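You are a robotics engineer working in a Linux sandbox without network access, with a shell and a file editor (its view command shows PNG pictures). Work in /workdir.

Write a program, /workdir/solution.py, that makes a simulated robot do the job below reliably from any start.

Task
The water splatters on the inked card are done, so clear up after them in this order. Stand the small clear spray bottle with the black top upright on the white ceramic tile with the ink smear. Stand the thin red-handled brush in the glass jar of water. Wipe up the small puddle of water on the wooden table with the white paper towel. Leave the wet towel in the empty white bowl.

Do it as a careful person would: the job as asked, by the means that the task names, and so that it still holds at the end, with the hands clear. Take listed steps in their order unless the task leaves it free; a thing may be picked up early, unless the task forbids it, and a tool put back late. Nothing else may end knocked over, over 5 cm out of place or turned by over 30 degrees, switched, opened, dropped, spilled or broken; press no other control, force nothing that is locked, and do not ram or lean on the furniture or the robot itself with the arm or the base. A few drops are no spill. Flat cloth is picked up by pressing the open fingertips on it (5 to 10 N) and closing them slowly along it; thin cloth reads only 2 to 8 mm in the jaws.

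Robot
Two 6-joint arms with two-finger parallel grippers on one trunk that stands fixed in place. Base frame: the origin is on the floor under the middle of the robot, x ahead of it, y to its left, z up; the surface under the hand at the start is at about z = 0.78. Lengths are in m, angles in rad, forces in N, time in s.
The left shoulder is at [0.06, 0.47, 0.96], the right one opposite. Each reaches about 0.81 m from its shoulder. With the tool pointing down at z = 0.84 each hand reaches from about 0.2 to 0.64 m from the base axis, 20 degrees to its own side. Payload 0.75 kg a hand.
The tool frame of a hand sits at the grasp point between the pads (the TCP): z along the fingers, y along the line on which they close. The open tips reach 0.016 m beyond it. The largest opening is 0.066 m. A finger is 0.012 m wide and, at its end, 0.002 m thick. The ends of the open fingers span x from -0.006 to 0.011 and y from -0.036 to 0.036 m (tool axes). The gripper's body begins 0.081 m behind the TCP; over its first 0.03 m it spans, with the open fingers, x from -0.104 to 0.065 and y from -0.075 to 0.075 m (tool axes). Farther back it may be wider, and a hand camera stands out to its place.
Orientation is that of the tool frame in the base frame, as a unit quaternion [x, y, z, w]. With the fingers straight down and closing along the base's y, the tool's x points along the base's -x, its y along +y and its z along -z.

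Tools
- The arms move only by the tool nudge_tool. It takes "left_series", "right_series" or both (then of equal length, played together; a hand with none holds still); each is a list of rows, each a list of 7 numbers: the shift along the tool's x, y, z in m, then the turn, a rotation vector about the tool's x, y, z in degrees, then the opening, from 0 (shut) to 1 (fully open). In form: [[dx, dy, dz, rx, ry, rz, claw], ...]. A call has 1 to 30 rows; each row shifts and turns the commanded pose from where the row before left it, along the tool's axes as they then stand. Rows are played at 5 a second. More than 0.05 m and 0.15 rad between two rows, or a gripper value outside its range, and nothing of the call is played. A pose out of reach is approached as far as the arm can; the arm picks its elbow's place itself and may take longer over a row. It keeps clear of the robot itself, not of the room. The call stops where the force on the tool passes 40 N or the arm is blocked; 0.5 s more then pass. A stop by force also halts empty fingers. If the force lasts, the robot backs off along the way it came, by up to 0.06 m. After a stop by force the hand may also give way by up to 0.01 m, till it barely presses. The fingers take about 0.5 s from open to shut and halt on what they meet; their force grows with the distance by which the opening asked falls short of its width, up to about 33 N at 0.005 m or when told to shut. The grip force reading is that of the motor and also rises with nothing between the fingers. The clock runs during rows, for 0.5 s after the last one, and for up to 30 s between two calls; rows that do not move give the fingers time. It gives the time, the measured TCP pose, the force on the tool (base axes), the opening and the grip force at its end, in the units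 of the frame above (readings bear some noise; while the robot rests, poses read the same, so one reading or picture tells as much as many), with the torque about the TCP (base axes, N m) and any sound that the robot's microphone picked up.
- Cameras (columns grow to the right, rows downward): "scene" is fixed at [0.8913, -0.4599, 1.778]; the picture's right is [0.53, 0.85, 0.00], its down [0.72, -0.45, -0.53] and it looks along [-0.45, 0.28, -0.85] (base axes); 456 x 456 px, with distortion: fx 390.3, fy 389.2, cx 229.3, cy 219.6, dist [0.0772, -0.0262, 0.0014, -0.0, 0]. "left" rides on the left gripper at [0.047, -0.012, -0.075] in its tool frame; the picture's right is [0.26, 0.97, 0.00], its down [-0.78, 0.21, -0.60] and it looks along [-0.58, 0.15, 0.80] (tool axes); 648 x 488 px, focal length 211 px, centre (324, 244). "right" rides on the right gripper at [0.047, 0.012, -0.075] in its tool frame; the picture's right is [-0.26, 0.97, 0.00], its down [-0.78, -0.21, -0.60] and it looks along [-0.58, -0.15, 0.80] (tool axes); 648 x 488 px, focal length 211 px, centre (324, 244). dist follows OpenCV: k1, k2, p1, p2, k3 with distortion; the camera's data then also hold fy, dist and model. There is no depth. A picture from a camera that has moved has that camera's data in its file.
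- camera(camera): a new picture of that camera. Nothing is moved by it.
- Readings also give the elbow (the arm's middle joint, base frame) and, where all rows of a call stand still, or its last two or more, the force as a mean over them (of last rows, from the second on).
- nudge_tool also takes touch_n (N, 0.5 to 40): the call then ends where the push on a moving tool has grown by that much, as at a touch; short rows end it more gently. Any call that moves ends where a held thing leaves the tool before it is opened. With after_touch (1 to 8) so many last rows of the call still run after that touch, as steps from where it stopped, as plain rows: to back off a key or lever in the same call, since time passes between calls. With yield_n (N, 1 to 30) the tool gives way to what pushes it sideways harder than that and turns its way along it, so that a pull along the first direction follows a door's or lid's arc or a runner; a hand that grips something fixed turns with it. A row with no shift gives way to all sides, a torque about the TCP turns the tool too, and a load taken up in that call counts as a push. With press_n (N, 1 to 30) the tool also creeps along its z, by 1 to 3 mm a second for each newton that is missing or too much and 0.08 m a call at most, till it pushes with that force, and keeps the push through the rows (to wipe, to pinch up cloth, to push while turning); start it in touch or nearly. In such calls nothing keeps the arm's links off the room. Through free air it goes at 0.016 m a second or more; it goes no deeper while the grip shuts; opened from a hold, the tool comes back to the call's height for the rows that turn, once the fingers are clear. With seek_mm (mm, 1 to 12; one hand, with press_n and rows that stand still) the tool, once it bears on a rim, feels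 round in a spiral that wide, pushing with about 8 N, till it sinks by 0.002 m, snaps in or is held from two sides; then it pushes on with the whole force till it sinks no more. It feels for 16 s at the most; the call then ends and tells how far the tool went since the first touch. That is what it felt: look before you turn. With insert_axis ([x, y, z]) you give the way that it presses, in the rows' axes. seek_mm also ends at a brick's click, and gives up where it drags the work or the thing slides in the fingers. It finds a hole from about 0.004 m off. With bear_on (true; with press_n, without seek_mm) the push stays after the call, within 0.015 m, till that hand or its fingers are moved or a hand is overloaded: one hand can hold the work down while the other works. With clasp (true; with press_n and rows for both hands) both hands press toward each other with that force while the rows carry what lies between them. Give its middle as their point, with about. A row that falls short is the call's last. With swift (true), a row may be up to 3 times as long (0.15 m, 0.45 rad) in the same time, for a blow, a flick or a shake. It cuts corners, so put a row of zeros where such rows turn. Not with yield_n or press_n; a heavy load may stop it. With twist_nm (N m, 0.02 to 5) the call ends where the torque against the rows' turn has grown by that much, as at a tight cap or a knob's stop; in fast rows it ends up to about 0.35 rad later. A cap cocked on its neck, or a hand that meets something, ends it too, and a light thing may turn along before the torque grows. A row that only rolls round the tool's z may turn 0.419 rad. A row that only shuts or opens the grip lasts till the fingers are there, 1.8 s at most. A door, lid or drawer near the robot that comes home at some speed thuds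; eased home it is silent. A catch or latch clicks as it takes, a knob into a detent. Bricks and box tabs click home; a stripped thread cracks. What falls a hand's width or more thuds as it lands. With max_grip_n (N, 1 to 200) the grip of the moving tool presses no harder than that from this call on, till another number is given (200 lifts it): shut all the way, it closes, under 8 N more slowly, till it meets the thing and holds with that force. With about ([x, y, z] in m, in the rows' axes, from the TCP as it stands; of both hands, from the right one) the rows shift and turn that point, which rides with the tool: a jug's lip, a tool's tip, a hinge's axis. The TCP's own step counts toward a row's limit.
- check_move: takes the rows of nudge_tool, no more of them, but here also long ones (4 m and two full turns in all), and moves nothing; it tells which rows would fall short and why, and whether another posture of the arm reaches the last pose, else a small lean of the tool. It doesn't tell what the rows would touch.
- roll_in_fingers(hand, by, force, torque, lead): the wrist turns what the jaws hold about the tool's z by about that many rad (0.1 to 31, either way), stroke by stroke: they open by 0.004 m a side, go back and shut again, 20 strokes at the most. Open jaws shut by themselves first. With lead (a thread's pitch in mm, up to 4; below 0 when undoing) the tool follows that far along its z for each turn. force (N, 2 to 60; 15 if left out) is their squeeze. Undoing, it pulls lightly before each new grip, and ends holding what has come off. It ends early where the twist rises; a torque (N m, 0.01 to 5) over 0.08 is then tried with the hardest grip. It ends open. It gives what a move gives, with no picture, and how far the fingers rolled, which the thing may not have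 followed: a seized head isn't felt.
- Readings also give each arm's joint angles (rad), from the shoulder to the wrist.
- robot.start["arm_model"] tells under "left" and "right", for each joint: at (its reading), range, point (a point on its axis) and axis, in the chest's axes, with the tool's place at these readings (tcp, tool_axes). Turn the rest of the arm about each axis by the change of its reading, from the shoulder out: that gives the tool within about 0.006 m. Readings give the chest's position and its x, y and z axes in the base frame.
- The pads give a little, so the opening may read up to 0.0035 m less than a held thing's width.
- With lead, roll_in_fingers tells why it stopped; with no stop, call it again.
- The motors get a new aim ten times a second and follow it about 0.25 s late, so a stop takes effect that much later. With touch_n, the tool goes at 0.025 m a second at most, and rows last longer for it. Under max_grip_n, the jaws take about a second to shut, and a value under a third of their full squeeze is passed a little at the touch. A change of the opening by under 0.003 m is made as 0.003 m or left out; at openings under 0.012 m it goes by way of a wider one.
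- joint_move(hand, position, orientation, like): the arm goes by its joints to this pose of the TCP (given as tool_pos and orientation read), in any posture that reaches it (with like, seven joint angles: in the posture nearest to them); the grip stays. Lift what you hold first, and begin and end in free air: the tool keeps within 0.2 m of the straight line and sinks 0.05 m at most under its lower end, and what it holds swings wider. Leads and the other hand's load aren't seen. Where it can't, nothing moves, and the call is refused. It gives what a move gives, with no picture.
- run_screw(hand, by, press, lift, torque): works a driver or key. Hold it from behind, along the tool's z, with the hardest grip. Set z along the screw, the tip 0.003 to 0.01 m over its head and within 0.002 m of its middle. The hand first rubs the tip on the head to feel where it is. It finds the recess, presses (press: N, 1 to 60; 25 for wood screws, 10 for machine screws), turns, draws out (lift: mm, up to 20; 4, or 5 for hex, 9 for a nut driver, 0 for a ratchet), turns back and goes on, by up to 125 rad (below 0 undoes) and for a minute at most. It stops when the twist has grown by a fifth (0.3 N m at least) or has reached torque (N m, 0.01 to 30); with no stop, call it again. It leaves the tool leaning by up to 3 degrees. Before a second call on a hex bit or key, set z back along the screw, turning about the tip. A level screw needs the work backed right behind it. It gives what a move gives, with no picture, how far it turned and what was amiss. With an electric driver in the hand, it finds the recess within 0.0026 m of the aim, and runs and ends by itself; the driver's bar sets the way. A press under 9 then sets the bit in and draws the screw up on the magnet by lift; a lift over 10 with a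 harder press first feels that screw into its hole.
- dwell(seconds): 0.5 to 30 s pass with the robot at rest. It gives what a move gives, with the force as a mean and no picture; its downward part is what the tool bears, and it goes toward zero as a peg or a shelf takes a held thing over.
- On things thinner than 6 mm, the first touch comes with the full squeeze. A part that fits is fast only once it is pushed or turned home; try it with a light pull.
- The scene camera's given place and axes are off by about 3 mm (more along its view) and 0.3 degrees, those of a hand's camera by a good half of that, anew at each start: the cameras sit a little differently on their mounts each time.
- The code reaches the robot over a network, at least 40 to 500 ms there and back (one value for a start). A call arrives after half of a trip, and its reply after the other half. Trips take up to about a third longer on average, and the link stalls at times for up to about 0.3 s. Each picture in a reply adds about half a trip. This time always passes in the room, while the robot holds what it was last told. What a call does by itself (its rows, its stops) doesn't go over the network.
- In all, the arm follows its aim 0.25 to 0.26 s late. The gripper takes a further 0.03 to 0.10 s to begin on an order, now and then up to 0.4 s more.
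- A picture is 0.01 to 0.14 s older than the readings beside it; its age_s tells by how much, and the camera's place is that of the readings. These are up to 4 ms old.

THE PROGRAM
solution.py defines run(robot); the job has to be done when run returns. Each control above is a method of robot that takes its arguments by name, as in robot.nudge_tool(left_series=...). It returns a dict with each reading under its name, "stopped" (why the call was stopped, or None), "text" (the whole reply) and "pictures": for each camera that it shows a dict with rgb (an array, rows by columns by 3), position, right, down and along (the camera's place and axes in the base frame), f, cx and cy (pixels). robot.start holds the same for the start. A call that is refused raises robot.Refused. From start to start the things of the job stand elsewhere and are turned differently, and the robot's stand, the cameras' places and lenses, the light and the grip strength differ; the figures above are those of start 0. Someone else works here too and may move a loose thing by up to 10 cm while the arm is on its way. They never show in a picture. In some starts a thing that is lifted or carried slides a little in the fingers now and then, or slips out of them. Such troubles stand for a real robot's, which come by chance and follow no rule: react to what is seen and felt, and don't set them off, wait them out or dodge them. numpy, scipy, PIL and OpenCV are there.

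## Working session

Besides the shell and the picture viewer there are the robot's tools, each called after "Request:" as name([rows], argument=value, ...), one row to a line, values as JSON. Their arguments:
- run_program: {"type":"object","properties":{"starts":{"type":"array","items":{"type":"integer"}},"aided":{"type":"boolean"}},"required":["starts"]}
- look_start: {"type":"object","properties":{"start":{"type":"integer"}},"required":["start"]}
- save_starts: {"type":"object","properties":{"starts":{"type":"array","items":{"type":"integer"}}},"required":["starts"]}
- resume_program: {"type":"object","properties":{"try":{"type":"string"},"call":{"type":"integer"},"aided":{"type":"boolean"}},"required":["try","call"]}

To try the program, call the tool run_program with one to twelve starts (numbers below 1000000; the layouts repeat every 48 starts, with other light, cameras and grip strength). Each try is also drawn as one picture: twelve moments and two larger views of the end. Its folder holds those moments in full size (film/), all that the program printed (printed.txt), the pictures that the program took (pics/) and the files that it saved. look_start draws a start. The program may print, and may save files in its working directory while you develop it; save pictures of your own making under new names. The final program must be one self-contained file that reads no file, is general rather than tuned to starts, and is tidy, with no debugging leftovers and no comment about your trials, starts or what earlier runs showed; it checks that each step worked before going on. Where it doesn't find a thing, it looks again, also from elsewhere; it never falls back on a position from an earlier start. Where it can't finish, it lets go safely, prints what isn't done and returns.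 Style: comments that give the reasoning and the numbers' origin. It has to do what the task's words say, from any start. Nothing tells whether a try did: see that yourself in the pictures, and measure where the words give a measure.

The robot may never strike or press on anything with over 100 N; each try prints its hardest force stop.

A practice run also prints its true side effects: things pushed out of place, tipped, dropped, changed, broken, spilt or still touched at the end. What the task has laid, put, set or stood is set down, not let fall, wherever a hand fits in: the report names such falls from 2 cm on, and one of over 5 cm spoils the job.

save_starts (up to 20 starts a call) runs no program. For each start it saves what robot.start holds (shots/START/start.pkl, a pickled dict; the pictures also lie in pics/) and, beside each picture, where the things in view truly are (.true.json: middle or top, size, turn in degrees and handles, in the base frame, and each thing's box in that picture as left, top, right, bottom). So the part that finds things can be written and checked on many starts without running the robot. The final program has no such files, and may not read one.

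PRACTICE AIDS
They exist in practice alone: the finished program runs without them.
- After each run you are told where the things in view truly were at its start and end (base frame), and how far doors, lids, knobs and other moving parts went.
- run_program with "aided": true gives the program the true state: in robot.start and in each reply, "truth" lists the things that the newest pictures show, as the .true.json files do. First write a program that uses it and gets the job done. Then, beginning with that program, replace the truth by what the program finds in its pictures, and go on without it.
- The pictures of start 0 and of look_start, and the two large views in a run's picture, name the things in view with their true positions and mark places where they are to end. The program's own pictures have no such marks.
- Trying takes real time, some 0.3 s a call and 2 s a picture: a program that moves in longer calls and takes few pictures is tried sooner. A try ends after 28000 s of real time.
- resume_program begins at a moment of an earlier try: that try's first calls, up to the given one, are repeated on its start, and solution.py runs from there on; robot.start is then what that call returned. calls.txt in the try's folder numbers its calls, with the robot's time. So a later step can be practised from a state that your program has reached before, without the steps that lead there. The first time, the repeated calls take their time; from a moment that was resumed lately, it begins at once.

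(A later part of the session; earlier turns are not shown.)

```bash
cd /workdir/dev; cat p4_job.py | head -450
```

```text
# ---------------------------------------------------------------------------------------------------------------------
# The job

Post = namedtuple("Post", "centre radius top")  # an upright cylinder to keep clear of
Load = namedtuple("Load", "arm name rod origin")  # what is held, its pose in tool axes, and the pose of the grasp
Option = namedtuple("Option", "cost arm poses detail", defaults=[None])  # one way of doing something

MODELS = {"bottle": BOTTLE, "brush": BRUSH}
# About half of a perfect fit counts as found; of the towel, 10 cm2 have to show.
LEAST_SCORES = {"bottle": 0.5, "brush": 0.5, "jar": 0.48, "bowl": 0.55, "tile": 0.5, "puddle": 0.35, "towel": 0.001}
# A grasp asks for more of the brush, since one that was shifted along itself still half fits.
GRASP_SCORES = {"bottle": 0.5, "brush": 0.7}
# From these scores on a thing is in full view, so that its middle can be trusted to a few millimetres.
CLEAR_SCORES = {"jar": 0.55, "bowl": 0.65, "tile": 0.78}
# What the jaws read with the thing between them: its width less the pads' give. Empty jaws read 0.
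HELD_WIDTHS = {"bottle": (0.024, 0.036), "brush": (0.001, 0.012), "towel": (0.0005, 0.04)}
# The fingertips pass 5 cm over the tallest thing, the brush in the jar, and the hanging towel clears the table.
TRAVEL_HEIGHT = 1.02


def outline(post):
    ring = toward(np.arange(12) * np.pi / 6) * post.radius
    return np.vstack([at(post.centre, z) + ring for z in (TABLE, post.top)])


def zigzag(patch, heading):
    """Turning points of strokes over a patch of cells, square to heading. Lanes of 2 cm overlap under the wad."""
    across, along = toward(heading), toward(heading + np.pi / 2)
    offsets, points = patch @ across, []
    lanes = np.linspace(offsets.max() - 0.01, offsets.min() + 0.01, int(np.ptp(offsets) / 0.02) + 1)
    for index, lane in enumerate(lanes):
        strip = patch[np.abs(offsets - lane) < 0.01] @ along
        if len(strip):
            ends = (strip.max(), strip.min()) if index % 2 else (strip.min(), strip.max())
            points += [at(lane * across + end * along, TABLE) for end in ends]
    return points


def cheapest(options, what):
    """The option that costs least, with the arm's mean strain over its poses added.

    Costs are squares of a drawback over the size at which it begins to matter. A total of 60, almost eight times
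    that size, is no longer safe.
    """
    best, least = None, 60.0
    for option in sorted(options, key=lambda option: option.cost):
        cost = option.cost
        for pose in option.poses:
            if cost < least:
                cost += option.arm.strain(*pose) / len(option.poses)
        if cost < least:
            best, least = option, cost
    if best is None:
        raise Trouble("no safe way to " + what)
    return best


class Job:
    def __init__(self, robot):
        self.robot = robot
        self.arms = [Arm(robot, "left"), Arm(robot, "right")]
        self.first_scene = View(robot.start["pictures"]["scene"])
        self.first_views = {arm: arm.look(robot.start) for arm in self.arms}
        self.last_seen = {}  # each thing's place on the table
        self.posts = {}  # the tall things of the job
        self.clutter = []  # other obstacles
        self.bottle_home = None  # where the bottle stood: a free spot once it has been taken
        self.wood = self.look_alikes = self.water = None  # maps: bare table, white things that are no towel, wet cells
        self.load = None
        self.drawn_clear = self.crumpled = self.soaked = self.wiped = False

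    def other(self, arm):
        return self.arms[arm is self.arms[0]]

    def nearest_arm(self, name):
        return min(self.arms, key=lambda arm: apart(arm.shoulder, self.last_seen[name]))

    def holds(self, arm):
        return self.load is not None and self.load.arm is arm

    # Getting about

    def clearance(self, points, ignore=None):
        """The least gap between points and an obstacle. Heights and the stand are surer than places: 8 mm credit."""
        gaps = [np.maximum(points[:, 0] - 0.18, points[:, 2] - 0.835) + 0.008]  # front and top of the robot's stand
        bases = [Post(arm.shoulder, 0.08, 1.0) for arm in self.arms]
        for post in [post for name, post in self.posts.items() if name != ignore] + self.clutter + bases:
            gaps.append(np.maximum(apart(points, post.centre) - post.radius, points[:, 2] - post.top + 0.008))
        return np.min(gaps)

    def crowding(self, poses, opening, ignore=None):
        """A cost for a hand that has less than 28 mm of room, in steps of the 5 mm by which the arm may stray."""
        points = np.vstack([tcp + hand_points(opening) @ axes.T for tcp, axes in poses])
        gap = min(self.clearance(points, ignore), points[:, 2].min() - TABLE + 0.012)
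        return (max(0.028 - gap, 0) / 0.005) ** 2

    def above(self, arm, tcp, axes, height=TRAVEL_HEIGHT):
        """The point at that height over tcp, drawn in as far as it takes to keep the elbow well bent."""
        point = at(tcp, height)
        while arm.span(point, axes) > 0.56:
            point = point - 0.005 * toward(arm.bearing(wrist(point, axes)))
        return point

    def travel(self, arm, tcp, axes, claw=1.0, alone=True):
        """Go to a pose over the top of everything; if alone, the other arm makes way first."""
        if alone:
            self.park(self.other(arm))
        claw = None if self.holds(arm) else claw
        here, here_axes = arm.pose()
        if here[2] < TRAVEL_HEIGHT - 0.03:
            arm.move(self.above(arm, here, here_axes))
        if tcp[2] < TRAVEL_HEIGHT - 0.03:
            arm.move(self.above(arm, tcp, axes), axes, 0.035, claw)
        arm.move(tcp, axes, 0.03, claw)

    def park(self, arm):
        """Take an arm out of the other's way: back over the stand or, with a load, to its own side of the table."""
        side = np.sign(arm.shoulder[1])
        x, y, heading = (0.33, 0.48, 0) if self.holds(arm) else (0.17, 0.27, -0.7)
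        rest = np.array([x, y * side, TRAVEL_HEIGHT + 0.02])
        if np.linalg.norm(arm.pose()[0] - rest) > 0.04:
            self.travel(arm, rest, attitude(heading * side, 0), alone=False)

    # Looking

    def scene(self):
        view = View(self.robot.camera(camera="scene")["pictures"]["scene"], self.first_scene.wood)
        return view.without([body for arm in self.arms for body in arm.bodies()])

    def all_eyes(self):
        """Views of the loaded hand, the free hand and the scene camera."""
        arms = self.load.arm, self.other(self.load.arm)
        return [arm.look().without(self.other(arm).bodies()) for arm in arms] + [self.scene()]

    def vantage(self, arm, point, distances, keep_from=()):
        """A pose whose fingers, and so its camera, aim at point; from the first of the distances if that is easy."""
        options = []
        for distance, swing in itertools.product(distances, np.arange(-100, 101, 25) * DEG):
            heading = arm.bearing(point) + swing
            tcp = at(point, TRAVEL_HEIGHT) - distance * toward(heading)
            axes = attitude(heading, np.arctan2(distance, TRAVEL_HEIGHT - TABLE - 0.02) + 2 * DEG)
            cost = swing ** 2 + 10 * abs(distance - distances[0]) + self.crowding([(tcp, axes)], FULL_OPENING)
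            for body in keep_from:  # two hands stand out by 0.11 m each
                cost += (max(0.25 - min(apart(body, tcp), apart(body, wrist(tcp, axes))), 0) / 0.015) ** 2
            options.append(Option(cost, arm, [(tcp, axes)]))
        return cheapest(options, "look there").poses[0]

    def overlook(self, point):
        """Views of a point from a free hand over it and from the scene camera. They also refine that arm's model."""
        arm = min(self.arms, key=lambda arm: (self.holds(arm), apart(arm.shoulder, point)))
        self.travel(arm, *self.vantage(arm, point, [0.06, 0.02, -0.03, 0.11, 0.17, 0.24, 0.32]))
        view, scene = arm.look().without(self.other(arm).bodies()), self.scene()
        arm.calibrate([view], scene)
        return [view, scene]

    def post_watcher(self, point):
        """Let the free hand watch a point from the side, as the load hides it from the hand that holds it."""
        tcp, axes = self.load.arm.pose()
        arm = self.other(self.load.arm)
        self.travel(arm, *self.vantage(arm, point, [0.25, 0.3, 0.35, 0.4, 0.45], [tcp, wrist(tcp, axes)]), alone=False)

    def past_tall_things(self, views):
        """The views with the tall things masked out, which would else be taken for something flat behind them."""
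        bodies = [outline(Post(post.centre, post.radius + 0.006, post.top + 0.004)) for post in self.posts.values()]
        return [view.without(bodies) for view in views]

    def survey(self):
        """Learn the arms' faults and where everything is."""
        views = [self.first_scene]
        for arm in self.arms:
            side = np.sign(arm.shoulder[1])
            own = [self.first_views[arm]]
            # These poses cover the arm's half of the table and differ in every joint, which tells the faults apart.
            for x, y, z, heading, lean in [(0.36, 0.42, 1.02, -70, 0), (0.5, 0.25, 1.0, -110, 20),
                                           (0.47, 0.1, 1.0, -20, 25), (0.33, 0.05, 1.0, 20, 20)]:
                self.travel(arm, np.array([x, y * side, z]), attitude(heading * side * DEG, lean * DEG))
                own.append(arm.look())
            arm.calibrate(own, self.first_scene)
            views += own
        if not self.note("bottle", find_standing_bottle(views, WORK_AREA, BOTTLE + [NOT_A_PLUG])):
            self.seek("bottle")
        self.bottle_home = self.last_seen["bottle"]
        # The purple heat tool, 55 mm high, is the one other thing near the job that is tall enough to be in the way.
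        purple = chart(views, "purple", 0.03) > 0.3
        self.clutter = [Post(point, 0.02, TABLE + 0.055) for point in GRID[::8, ::8][purple[::8, ::8]]]
        for name in ("jar", "bowl", "tile", "brush", "puddle", "towel"):
            if not self.note(name, self.find(name, views, WORK_AREA)):
                self.seek(name)

        views = self.past_tall_things(views)
        from_puddle, from_towel = (apart(GRID, self.last_seen[name]) for name in ("puddle", "towel"))
        # The puddle reaches 35 mm from its middle, and the towel's corners 125 mm.
        covered = (np.fmax(chart(views, "pale"), chart(views, "wet")) > 0.3) & (from_puddle > 0.06)
        self.wood = ~grow(shrink(blur(covered, 1) > 0.5, 7), 11) & (GRID[..., 0] > TABLE_EDGE + 0.014)
        self.look_alikes = grow(shrink(chart(views, "grey") > 0.5, 5), 13) & (from_towel > 0.14)
        self.water = from_puddle < 0.035
        return True

    def find(self, name, views, allowed):
        """The best candidate for a thing within the allowed cells."""
        if name == "bottle":
            rods = [find_standing_bottle(views, allowed), find_lying_bottle(views, allowed)]
            if "tile" in self.last_seen:
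                # Cameras disagree by some millimetres about tall things. On the plain tile the nearest one will do.
                rod = find_standing_bottle(views[:1], allowed & (apart(GRID, self.last_seen["tile"]) < 0.04))
                rods.append(rod._replace(score=rod.score - 0.2))
        elif name == "brush":
            # In the jar its tip slides to the far wall. It leans on the outside only by mishap, so that loses ties.
            inside, outside = (find_propped_brush(views, self.last_seen["jar"], runs)
                               for runs in ((-0.06, -0.036), (0.025, 0.15)))
            rods = [find_lying_brush(views, allowed), inside, outside._replace(score=outside.score - 0.1)]
        elif name == "towel":
            return self.find_towel(views, allowed & (apart(GRID, self.last_seen["tile"]) > TILE_HALF + 0.015))
        else:
            return peak(allowed * place_map(self.past_tall_things(views) if name == "puddle" else views, name)[0])
        # To a single camera a standing rod looks like one lying behind it, so standing wins a near tie.
        return max(rods, key=lambda rod: rod.score + 0.12 * rod.axis[2])

    def find_towel(self, views, allowed):
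        flat_views = self.past_tall_things(views)
        if not self.crumpled:
            return largest_sheet((chart(flat_views, "white", 0.005) > 0.5) & allowed)
        # Crumpled it is smaller and greyer. It is in the bowl only if no part worth pinching (15 cm2) lies outside.
        outside = largest_sheet((chart(flat_views, "grey", 0.012) > 0.7) & allowed & ~self.look_alikes)
        return outside if outside.score > 0.0015 else find_creases(views[0], self.last_seen["bowl"])

    def note(self, name, found):
        """Remember where a thing is and the room that it takes; False if the candidate is not good enough."""
        if found.score < LEAST_SCORES[name]:
            return False
        if name == "bottle":
            centre = at(found.foot + 0.065 * found.axis, TABLE)  # it is 0.13 m tall
            upright = found.axis[2] > 0.5
            self.posts[name] = Post(centre, BOTTLE_RADIUS if upright else 0.065, TABLE + (0.14 if upright else 0.04))
        elif name == "brush":
            centre = at(found.foot + 0.086 * found.axis, TABLE)  # it is 0.172 m long
            if found.axis[2] > 0.5:
                self.posts[name] = Post(found.foot + 0.135 * found.axis, 0.03, TABLE + 0.165)  # the part over the rim
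        else:
            centre = found.centre
            if name == "jar":
                self.posts[name] = Post(centre, JAR_RADIUS, TABLE + JAR_HEIGHT)
            elif name == "bowl":
                self.posts[name] = Post(centre, BOWL_RADIUS, TABLE + BOWL_HEIGHT)
        self.last_seen[name] = centre
        return True

    def seek(self, name, goal=None):
        """Look for a thing where it was last, then ever farther off; keep an eye on its goal meanwhile."""
        near = self.last_seen.get(name, GRID[WORK_AREA].mean(0))
        elsewhere = np.array(box((0.32, 0.55), (-0.36, -0.18, 0, 0.18, 0.36), [TABLE]))
        for point in [near] + sorted(elsewhere, key=lambda point: apart(point, near)):
            views = self.overlook(point)
            if goal:
                self.revise(goal, views)
            # A thing may have been moved by 0.1 m, and reaches up to as far again from its middle.
            found = self.find(name, views, WORK_AREA & (apart(GRID, point) < 0.2))
            if self.note(name, found):
                return found
        raise Trouble("cannot find the " + name)

    def revise(self, name, views):
        """Follow a tile, jar or bowl that may have been moved by 0.1 m; False if it is gone and not found again."""
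        (scores, sight), distance = place_map(views, name), apart(GRID, self.last_seen[name])
        here, nearby = (peak(scores * (distance < reach)) for reach in (0.01, 0.13))
        # Hand and load hide parts of it and so lower its score; only a clearly better or an empty place means "gone".
        gone = sight[distance < 0.01].mean() > 0.6 and here.score < max(0.7 * nearby.score, 0.25)
        # The jar's like circles can stand in for each other, so without that its place is only refined.
        clear = nearby.score > CLEAR_SCORES[name] and (name != "jar" or here.score == nearby.score)
        return self.note(name, nearby) if gone or clear else True

    def check_goal(self, name, views):
        """Make sure that the load's goal is still where the way down was planned for."""
        before = self.last_seen[name]
        if not self.revise(name, views):
            self.put_back()
            self.seek(name)
            raise Trouble(f"the {name} had to be looked for")
        if apart(before, self.last_seen[name]) > 0.015:
            raise Trouble(f"the {name} has been moved")

    # Holding

    def lift(self, arm, name, rod, height):
        self.load = Load(arm, name, rod, arm.pose())
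        self.posts.pop(name, None)
        self.check_grip()
        tcp, axes = arm.pose()
        arm.move(self.above(arm, tcp, axes, tcp[2] + height), axes, 0.01)
        self.check_grip()

    def check_grip(self):
        arm, name = self.load.arm, self.load.name
        self.last_seen[name] = at(arm.pose()[0], TABLE)
        if not HELD_WIDTHS[name][0] < arm.opening < HELD_WIDTHS[name][1]:
            self.load = None
            raise Trouble(f"the {name} is not in the jaws")

    def held_rod(self):
        tcp, axes = self.load.arm.pose()
        return Rod(tcp + axes @ self.load.rod.foot, axes @ self.load.rod.axis, 1)

    def side_sight(self, view):
        """How well a view would show a swivel of the held brush: 1 if it sees all of it along the pads' line."""
        (tcp, axes), brush = self.load.arm.pose(), self.held_rod()
        _, [sight] = rod_score(view, BRUSH, brush.foot[None], brush.axis[None])
        return sight * abs(unit(tcp - view.place) @ axes[:, 1])

    def check_seat(self, view, model, unsure_angle):
        """See whether the held rod has slid along itself or swivelled between the pads, and allow for it.

        It goes by one view, since the errors between two cameras would pass for a swivel.
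        """
        self.check_grip()
        held, (tcp, axes) = self.load.rod, self.load.arm.pose()
        # The shifts across the rod only take up the camera's error.
        shifts = np.array([held.axis * 0.022, [0, 0.004, 0], np.cross(held.axis, [0, 0.005, 0])])
        found = refind_rod([view], model, self.held_rod(), shifts @ axes.T, axes[:, 1] * 24 * DEG, tcp)
        if found.score > 0.55:
            # The grasp is known better than a picture tells, so only what exceeds the picture's error is believed.
            angle = np.arcsin(np.cross(held.axis, found.axis @ axes)[1])
            slide = (found.foot - tcp) @ found.axis - held.foot @ held.axis
            rotation = turn([0, angle - np.clip(angle, -unsure_angle, unsure_angle), 0])
            foot = held.foot + (slide - np.clip(slide, -0.006, 0.006)) * held.axis
            self.load = self.load._replace(rod=Rod(rotation @ foot, rotation @ held.axis, found.score))

    def let_go(self):
        """Open slowly, by 2 to 3 cm, and draw back along the fingers."""
        arm, name = self.load.arm, self.load.name
        self.check_grip()
        tcp, axes = arm.pose()
        self.load = None
        arm.jaws(min(arm.opening / FULL_OPENING + (0.33 if name == "brush" else 0.5), 1), 5)
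        arm.move(tcp - 0.08 * axes[:, 2], axes, 0.01)

    def put_back(self):
        arm, (tcp, axes) = self.load.arm, self.load.origin
        self.travel(arm, tcp + UP * 0.03, axes)
        arm.move(tcp + UP * 0.005, axes, 0.005)
        arm.touch_down(2)
        self.let_go()

    def recover(self):
        """After trouble: find out what is still held, and take the hands out from among the things."""
        for arm in self.arms:
            arm.jaws(arm.claw, 2)  # jaws that lost their load get the time to shut
            if self.holds(arm):
                with contextlib.suppress(Trouble):
                    self.check_grip()
            tcp, axes = arm.pose()
            if tcp[2] > TRAVEL_HEIGHT - 0.03:
                continue
            if self.holds(arm):
                arm.move(self.above(arm, tcp, axes, max(tcp[2], self.load.origin[0][2] + 0.04)), axes, 0.01)
            else:
                if arm.claw == 0 and arm.opening > 0.0005:  # an unfinished grasp
                    arm.jaws(min(arm.opening / FULL_OPENING + 0.2, 1), 2)
                arm.move(tcp - 0.05 * axes[:, 2], axes, 0.01)

    # Grasping and standing rods

    def stance(self, held, base, heading, tilt):
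        """The hand's pose that stands the held rod at base, tilted toward heading about a point 4 cm up."""
        axes = attitude(heading, np.arctan2(-held.axis[0], -held.axis[2]) - tilt)
        foot = base - 0.04 * np.tan(tilt) * toward(heading)
        return foot - axes @ held.foot, axes

    def best_stance(self, arm, held, base, tilts, rise, opening, ignore):
        """The easiest stance, with its poses: down, raised by rise, and drawn back. The first tilt is liked best."""
        options = []
        for swing, tilt in itertools.product(np.arange(-120, 121, 12) * DEG, tilts):
            heading = arm.bearing(base) + swing
            tcp, axes = self.stance(held, base, heading, tilt)
            poses = [(tcp, axes), (tcp + rise * axes @ held.axis, axes), (tcp - 0.06 * axes[:, 2], axes)]
            cost = 0.5 * swing ** 2 + ((tilt - tilts[0]) / (10 * DEG)) ** 2 + self.crowding(poses, opening, ignore)
            options.append(Option(cost, arm, poses, (heading, tilt)))
        return cheapest(options, "stand it there")

    def close_in(self, arm, name, rod, held, axes, standoffs, shifts, hinge):
        """Near a grasp by stages, finding the rod anew at each; returns the grasp's pose.

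        The camera rides on the hand, so this also cancels what is left of the arm's faults.
        """
        retreat = arm.pose()
        offset = heading_of(axes[:, 1]) - heading_of(rod.axis)
        for index, standoff in enumerate(standoffs):
            if index:
                arm.settle(rod.foot - axes @ held.foot + standoff, axes, 0.008)
            pivot = rod.foot + 0.1 * rod.axis  # in the part that shows best
            found = refind_rod([arm.look()], MODELS[name], rod, shifts, hinge, pivot)
            # Once the fingers are near, following the rod far sideways would push it.
            aside = (found.foot + 0.1 * found.axis - pivot) @ axes[:, 1]
            if found.score < GRASP_SCORES[name] or (index and abs(aside) > 0.012):
                arm.move(*retreat, step=0.012)
                raise Trouble(f"the {name} is no longer where it was")
            rod = found
            if hinge.any():
                axes = turn(UP * (offset + heading_of(rod.axis) - heading_of(axes[:, 1]))) @ axes
        return rod.foot - axes @ held.foot, axes

    def reach_for_lying(self, name, rod, goal, grips, leans, opening, depth):
        """Bring open fingers astride a lying rod; returns the arm, the rod in tool axes and the grasp's pose.

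        grips are distances from the foot and leans are toward the foot, the first of each being liked best: the more
        the fingers point to the foot, the more they point down when the rod stands. The tips end depth under its axis.
        """
        options = []
        sideways = np.array([0, 8, -8, 16, -16, 24, -24]) * DEG  # to dodge a neighbour
        for arm, grip, lean, tilt in itertools.product(self.arms, grips, leans, sideways):
            axes = turn(rod.axis * tilt) @ attitude(heading_of(rod.axis), np.arcsin(rod.axis[2]) - lean)
            tcp = rod.foot + (grip - TIP_BACK[0]) * rod.axis - depth * UP - axes @ TIP_BACK
            tcp -= axes[:, 2] * np.tan(abs(tilt)) * (opening / 2 + 0.004)  # the lower finger lands first
            poses = [(tcp - back * axes[:, 2] + rise * UP, axes)
                     for back, rise in ((0, 0), (0.04, 0), (0.08, 0), (0.08, 0.05))]
            cost = (((grip - grips[0]) / 0.015) ** 2 + ((lean - leans[0]) / (10 * DEG)) ** 2 + (tilt / (8 * DEG)) ** 2
                    + 20 * (arm is not self.nearest_arm(goal)) + self.crowding(poses, opening, name))
            options.append(Option(cost, arm, poses[::2]))
        _, arm, [(tcp, axes), (start, _)], _ = cheapest(options, "grasp the " + name)
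        held = Rod(axes.T @ (rod.foot - tcp), axes.T @ rod.axis, 1)
        self.travel(arm, start, axes, opening / FULL_OPENING)
        tcp, axes = self.close_in(arm, name, rod, held, axes, [start - tcp, UP * 0.03, UP * 0.006],
                                  np.eye(2, 3) * 0.02, UP * 6 * DEG)
        return arm, held, tcp, axes

    # The bottle

    def on_tile(self, arm):
        """The tile's middle, or up to 1 cm short of it at the end of the arm's reach."""
        centre = at(self.last_seen["tile"], TABLE + TILE_HEIGHT)
        return centre - toward(arm.bearing(centre)) * np.clip(apart(centre, arm.shoulder) - 0.74, 0, 0.01)

    def tile_stance(self, arm, held):
        return self.best_stance(arm, held, self.on_tile(arm), [0], 0.03, FULL_OPENING, "bottle")

    def pick_standing_bottle(self, bottle):
        """Take it from the side, with the fingers aslant, so that the hand keeps off both the button and the table."""
        options = []
        for arm, lean in itertools.product(self.arms, np.arange(30, 76, 7.5) * DEG):
            upright = attitude(0, lean).T @ UP
            held = Rod(-0.072 * upright + [0.002, 0, 0.002], upright, 1)  # under the collar, over the centre of mass
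            try:
                poses = self.tile_stance(arm, held).poses  # the same lean has to serve at the tile
            except Trouble:
                continue
            later = arm.strain(*poses[0]) + self.crowding(poses, FULL_OPENING, "bottle")
            for swing in np.arange(-120, 121, 12) * DEG:
                axes = attitude(arm.bearing(bottle.foot) + swing, lean)
                poses = [(bottle.foot - axes @ held.foot - back * axes[:, 2], axes) for back in (0, 0.05, 0.1)]
                cost = (later + 0.5 * swing ** 2 + ((lean - 45 * DEG) / (15 * DEG)) ** 2
                        + self.crowding(poses, FULL_OPENING, "bottle"))
```

```bash
cd /workdir/dev; sed -n 450,750p p4_job.py
```

```text
                        + self.crowding(poses, FULL_OPENING, "bottle"))
                options.append(Option(cost, arm, poses[::2], held))
        _, arm, [_, (start, axes)], held = cheapest(options, "grasp the bottle")
        self.travel(arm, start, axes)
        tcp, axes = self.close_in(arm, "bottle", bottle, held, axes, [-back * axes[:, 2] for back in (0.1, 0.04, 0)],
                                  np.diag([0.02, 0.02, 0.003]), np.zeros(3))
        if np.linalg.norm(tcp - arm.pose()[0]) > 0.003:
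            arm.settle(tcp, axes, 0.004)
        arm.jaws(0.0, 4, max_grip_n=25)  # ample for 60 ml of water, and it spares the thin wall
        self.lift(arm, "bottle", held, 0.04)

    def pick_lying_bottle(self, bottle):
        """Take up a fallen bottle. If that grip cannot stand it on the tile, lay it down turned for a better one."""
        leans = np.array([32, 25, 38, 5, -10, -25]) * DEG
        arm, held, tcp, axes = self.reach_for_lying("bottle", bottle, "tile", [0.068], leans, FULL_OPENING, 0.0095)
        arm.move(tcp, axes, 0.005)
        arm.jaws(0.0, 4, max_grip_n=25)
        self.lift(arm, "bottle", held, 0.12)  # room for its foot to swing down
        placer = self.nearest_arm("tile")
        if arm is placer and held.axis[2] < -0.2:
            return
        spot, options = at(self.bottle_home, tcp[2]), []
        for swing in np.array([90, -90, 110, -110, 130, -130, 150, -150]) * DEG:  # its top toward the placer
            poses = [(spot, turn(UP * (placer.bearing(spot) + swing - heading_of(axes @ held.axis))) @ axes)]
            options.append(Option(self.crowding(poses, FULL_OPENING, "bottle") + 3 * np.cos(swing), arm, poses))
        self.load = self.load._replace(origin=cheapest(options, "turn the bottle round").poses[0])
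        self.put_back()

    def carry_bottle(self, arm, tcp, axes):
        """Carry it low and upright, round what is in the way rather than over it."""
        self.park(self.other(arm))
        here, here_axes = arm.pose()
        swing = turn_of(axes @ here_axes.T)
        body = self.load.rod.foot + np.outer([0, 0.04, 0.08], self.load.rod.axis)
        options = []
        for aside, rise in [(0, 0), (0.05, 0), (-0.05, 0), (0.1, 0), (-0.1, 0), (0, 0.05), (0, 0.1)]:
            first, last = here + aside * unit(np.cross(UP, tcp - here)) + rise * UP, tcp + rise * UP
            poses = [((here + first) / 2, here_axes)]
            poses += [(first + part * (last - first), turn(swing * part) @ here_axes) for part in np.linspace(0, 1, 11)]
            gap = self.clearance(np.vstack([p + body @ a.T for p, a in poses]), "bottle") - BOTTLE_RADIUS
            cost = (20 * abs(aside) + 50 * rise + self.crowding(poses, 2 * BOTTLE_RADIUS, "bottle")
                    + (max(0.025 - gap, 0) / 0.005) ** 2)
            options.append(Option(cost, arm, [(first, here_axes), (last, axes), (tcp, axes)]))
        for point, point_axes in cheapest(options, "carry the bottle").poses:
            if np.linalg.norm(point - arm.pose()[0]) > 0.01:
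                arm.move(point, point_axes, 0.018)

    def bottle_step(self):
        if not self.load:
            bottle = self.seek("bottle", goal="tile")
            if bottle.axis[2] < 0.5:
                self.pick_lying_bottle(bottle)
                return False
            if apart(bottle.foot, self.last_seen["tile"]) < TILE_HALF - BOTTLE_RADIUS - CELL:  # all its foot is on it
                return True
            self.pick_standing_bottle(bottle)
        _, arm, [_, over, _], (heading, _) = self.tile_stance(self.load.arm, self.load.rod)
        self.carry_bottle(arm, *over)
        self.post_watcher(self.last_seen["tile"])
        for rise in (0.018, 0.004):  # the last millimetres are left to touch
            views = self.all_eyes()
            self.check_goal("tile", views)
            self.check_seat(views[0], HELD_BOTTLE, 5 * DEG)
            tcp, axes = self.stance(self.load.rod, self.on_tile(arm), heading, 0)
            arm.move(tcp + UP * rise, axes, 0.004)
        arm.touch_down(2)
        self.let_go()
        return False

    # The brush

    def pick_brush(self, brush):
        """Take it so far up the handle that the fingers stay over the jar's rim, with the fingertips on the table."""
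        grips, leans = [0.112, 0.124, 0.136], np.array([25, 18, 10, 3, -5, 32]) * DEG
        propped = brush.axis[2] > 0.1
        if propped:  # against the jar's outside: grip it in the air, clear of the point that rests on the rim
            rest = JAR_HEIGHT / brush.axis[2]
            grips = [rest + 0.025 if rest < 0.14 else rest - 0.045]
        arm, held, tcp, axes = self.reach_for_lying("brush", brush, "jar", grips, leans, 0.025, 0.004)
        if propped:
            arm.settle(tcp + 0.008 * axes[:, 2], axes, 0.005)  # deeper, as no table tells the height
            arm.jaws(0.0, 3, max_grip_n=200)
        else:
            arm.jaws(0.21, 2)  # 3 mm beside the 8 mm handle, so that the tips have little way to scrape
            arm.touch_down(3)
            arm.jaws(0.0, 1, press=3, max_grip_n=200)
        # The jaws centre it along y; in x and z it lies off by as much as the hand missed its pose.
        held = held._replace(foot=held.foot + (tcp - arm.pose()[0]) @ axes * [1, 0, 1])
        # Jaws tilted by over 12 degrees reach less than 2 mm past the handle's middle, and within 5 cm of the table's
        # edge a slip would end on the floor. Neither is a grasp to carry it high with.
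        risky = abs(axes[2, 1]) > np.sin(12 * DEG) or self.last_seen["brush"][0] < TABLE_EDGE + 0.05
        if risky and not propped and not self.drawn_clear:
            self.lift(arm, "brush", held, 0.008)
            self.draw_brush_clear()
        else:
            self.lift(arm, "brush", held, 0.06)

    def draw_brush_clear(self):
        """Move it just over the table to bare wood with room for a square grasp, half its length from the edge."""
        arm, brush = self.load.arm, self.held_rod()
        (tcp, axes), square = arm.pose(), attitude(heading_of(brush.axis), -25 * DEG)
        body = brush.foot + np.outer(np.linspace(0, 0.172, 9), brush.axis)
        options = []
        for shift in np.array(box(*[np.linspace(-0.1, 0.1, 11)] * 2, [0])):
            way = np.outer([0.25, 0.5, 0.75, 1], shift)
            rows, columns, _ = ((body + shift - GRID[0, 0]) / CELL).T
            covered = 1 - ndimage.map_coordinates(self.wood, [rows, columns], order=0).mean()
            drawbacks = [np.linalg.norm(shift) / 0.08, covered / 0.2,
                         (TABLE_EDGE + 0.086 - body[4, 0] - shift[0]) / 0.015,
                         (0.02 - self.clearance(np.vstack(body + way[:, None]))) / 0.005]
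            cost = ((np.maximum(drawbacks, 0) ** 2).sum() + self.crowding([(tcp + step, axes) for step in way], 0.025)
                    + self.crowding([(tcp + shift, square)], 0.025) / 3)  # the next grasp can still dodge a little
            options.append(Option(cost, arm, [(tcp + shift, axes)]))
        arm.move(*cheapest(options, "draw the brush clear").poses[0], step=0.008)
        self.drawn_clear = True
        arm.touch_down(2)
        self.let_go()

    def brush_step(self):
        if not self.load:
            brush = self.seek("brush", goal="jar")
            # In the jar it leans outward; against the jar's outside it leans inward.
            if brush.axis[2] > 0.5 and brush.axis @ (self.last_seen["brush"] - self.last_seen["jar"]) > 0:
                return True
            self.pick_brush(brush)
            if not self.load:  # laid down for a better grasp
                return False
        level = TABLE + JAR_FLOOR + 0.003
        # It goes in tilted away from the hand, so that it comes to lean on the rim and not on the fingers.
        _, arm, [_, over, _], (heading, tilt) = self.best_stance(
            self.load.arm, self.load.rod, at(self.last_seen["jar"], level), np.array([15, 8, 22, 0]) * DEG,
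            0.115, 0.025, "jar")
        self.travel(arm, *over)
        self.post_watcher(self.last_seen["jar"])
        for rise in (0.095, 0.04, 0.0):  # the tip just over the mouth, halfway in, and at the floor
            views = self.all_eyes()
            self.check_goal("jar", views[1:])
            view = max(views, key=self.side_sight)
            if self.side_sight(view) > 0.2:  # below this, one pixel of error would pass for 10 degrees
                self.check_seat(view, BRUSH, 2 * DEG)
            tcp, axes = self.stance(self.load.rod, at(self.last_seen["jar"], level), heading, tilt)
            arm.move(tcp + rise * axes @ self.load.rod.axis, axes, 0.008)
        self.let_go()
        return False

    # The towel

    def pinch_options(self, towel, wiper):
        """Pinches near the towel's middle, closing along its length, so that it hangs as short as it can."""
        depth = ndimage.distance_transform_edt(towel.mask) * CELL
        inner = GRID[depth > min(0.02, 0.6 * depth.max())]
        spread, directions = np.linalg.eigh(np.cov(GRID[towel.mask][:, :2].T))
        for arm, nearer in itertools.product(self.arms, (0, 0.015, 0.03, 0.06)):
            point = inner[np.argmin(apart(inner, towel.centre - nearer * toward(arm.bearing(towel.centre))))]
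            # Either hand may bring it to the puddle, but from there on it belongs in the wiper.
            place_cost = (25 if self.soaked else 2) * (arm is not wiper) + (apart(point, towel.centre) / 0.015) ** 2
            for swing, lean in itertools.product(np.arange(-90, 91, 15) * DEG, np.array([0, 12, 22, 32, 42]) * DEG):
                axes = attitude(arm.bearing(point) + swing, lean)
                tcp = point - axes @ TIP_FRONT + UP * 0.002
                askew = (1 - (axes[:2, 1] @ directions[:, 1]) ** 2) * (1 - spread[0] / spread[1])
                cost = (place_cost + (lean / (22 * DEG)) ** 2 + 0.3 * swing ** 2 + 4 * askew
                        + self.crowding([(tcp, axes), (tcp + 0.06 * UP, axes)], FULL_OPENING))
                yield Option(cost, arm, [(tcp, axes)], point)

    def pinch_towel(self, wiper):
        towel = self.seek("towel")
        _, arm, [(tcp, axes)], point = cheapest(self.pinch_options(towel, wiper), "pinch the towel")
        self.travel(arm, tcp + 0.07 * UP, axes)
        arm.move(tcp + 0.012 * UP, axes, 0.008)
        paper = chart([arm.look()], "grey", 0.004)[shrink(towel.mask, 7) & (apart(GRID, point) < 0.08)]
        if np.sum(paper < 0.5) > 0.3 * np.isfinite(paper).sum():  # more is missing than folds and shadows explain
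            raise Trouble("the towel is no longer where it was")
        arm.touch_down(6)  # cloth takes 5 to 10 N and slow jaws
        self.crumpled = True
        arm.jaws(0.0, 10, press=6, max_grip_n=200)
        self.lift(arm, "towel", None, 0.18)  # straight up till its corners hang free, so that it sweeps nothing along

    def take_towel(self):
        """Get the towel into the hand that reaches the bowl, by way of the puddle.

        Laid on the puddle it begins to soak it up, and both hands reach it there. The second pinch, across the first,
        gathers it into a wad that wipes well and fits the bowl.
        """
        wiper = self.nearest_arm("bowl")
        for _ in range(3):
            if not self.load:
                self.pinch_towel(wiper)
            if self.holds(wiper) and self.soaked:
                return
            self.lower_towel([self.last_seen["puddle"]])
            self.let_go()
            self.soaked = True
        raise Trouble("the towel is out of the wiping hand's reach")

    def lower_towel(self, way):
        """Bring the fingertips to 1 cm over the first point, in an attitude that serves for all points of the way."""
        arm, options = self.load.arm, []
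        pinched_lean = np.arccos(-self.load.origin[1][2, 2])  # at this lean the paper lies under the tips
        for lean, swing in itertools.product(np.array([0, 12, 24, 34]) * DEG, np.array([0, 30, -30, 60, -60]) * DEG):
            axes = attitude(arm.bearing(way[0]) + swing, lean)
            poses = [(point - axes @ TIP_FRONT + UP * 0.002, axes) for point in way]
            by_reach = sorted(poses, key=lambda pose: arm.span(*pose))
            cost = ((lean - pinched_lean) / (20 * DEG)) ** 2 + swing ** 2 + self.crowding(poses, 0.005)
            options.append(Option(cost, arm, [poses[0], by_reach[0], by_reach[-1]]))
        tcp, axes = cheapest(options, "wipe").poses[0]
        self.travel(arm, self.above(arm, tcp, axes), axes)
        arm.move(tcp + UP * 0.01, axes, 0.012)

    def look_for_water(self):
        """Update the map of the water. What is hidden stays as it was; wiping may have spread it by a wad's width."""
        centre = self.last_seen["puddle"]
        wet, judged = find_water(self.past_tall_things(self.overlook(centre))[0], self.wood)
        self.water = np.where(judged, wet, self.water) & (apart(GRID, centre) < (0.13 if self.wiped else 0.07))

    def wipe_step(self):
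        self.look_for_water()
        if self.wiped and self.water.sum() * CELL ** 2 < 1e-4:  # 1 cm2 is a drop, or a speck in the grain
            return True
        self.take_towel()
        arm, centre = self.load.arm, self.last_seen["puddle"]
        # Wipe 15 mm beyond the water, but keep 25 mm from flat things and the wad's radius from tall ones.
        room = ~grow(~self.wood, 21)
        for post in self.posts.values():
            room &= apart(GRID, post.centre) > post.radius + 0.055
        patch = GRID[(grow(self.water, 13) & room) | (apart(GRID, centre) < 0.015)]
        way = [centre]
        for heading in (arm.bearing(centre), arm.bearing(centre) + np.pi / 2):  # crosswise, as the wad trails
            strokes = zigzag(patch, heading)
            way += min(strokes, strokes[::-1], key=lambda points: apart(points[0], way[-1]))
        way.append(centre)
        self.lower_towel(way)
        arm.touch_down(3)
        tcp, axes = arm.pose()
        rows = []
        for begin, end in zip(way, way[1:]):
            count = int(apart(begin, end) / 0.008) + 1  # 4 cm a second gives the paper time to drink
            rows += [np.r_[axes.T @ (end - begin) / count, 0, 0, 0, 0]] * count
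        self.wiped = True
        arm.play(rows, press_n=3, insert_axis=(-axes[2]).tolist())
        arm.move(self.above(arm, tcp, axes), axes, 0.015)
        self.check_grip()
        return False

    def bowl_step(self):
        if not self.load:
            towel = self.seek("towel", goal="bowl")
            if apart(towel.centre, self.last_seen["bowl"]) < 0.055:  # over the bowl's floor
                return True
            self.take_towel()
        arm, bowl = self.load.arm, self.last_seen["bowl"]
        axes = attitude(arm.bearing(bowl), 0)
        self.travel(arm, at(bowl, TABLE + 0.19), axes)  # its corners hang just over the rim
        self.post_watcher(bowl)
        for height in (0.1, 0.036):  # at last the tips are 15 mm over the floor, and the wad lies on it
            self.check_goal("bowl", self.all_eyes())
            # The wad hangs from the tips' front edge.
            arm.move(at(self.last_seen["bowl"], TABLE + height) - 0.008 * axes[:, 0], axes, 0.012)
        self.let_go()
        return False

    # Seeing it through

    def finish(self):
        """Set down what is still held and take both hands clear."""
        if self.load:
            self.put_back()
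        for arm in self.arms:
            self.park(arm)
        return True

    def persist(self, step):
        """Repeat a step until it sees its result. Doing and checking take two turns; the rest is for mishaps."""
        for _ in range(9):
            try:
                if step():
                    return True
            except (Trouble, self.robot.Refused) as trouble:
                print("Trouble:", trouble)
                with contextlib.suppress(Trouble, self.robot.Refused):
                    self.recover()
        return False


def run(robot):
    job = Job(robot)
    steps = [(job.survey, "find the things"),
             (job.bottle_step, "stand the bottle on the tile"),
             (job.brush_step, "stand the brush in the jar"),
             (job.wipe_step, "wipe up the puddle"),
             (job.bowl_step, "leave the towel in the bowl"),
             (job.bottle_step, "see that the bottle still stands on the tile"),
             (job.brush_step, "see that the brush still stands in the jar")]
    while steps and job.persist(steps[0][0]):  # the order is part of the job, so no step is skipped
        steps.pop(0)
    if not job.persist(job.finish):
        steps.append((job.finish, "take the hands clear"))
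    for _, words in steps:
        print("Not done:", words)
```

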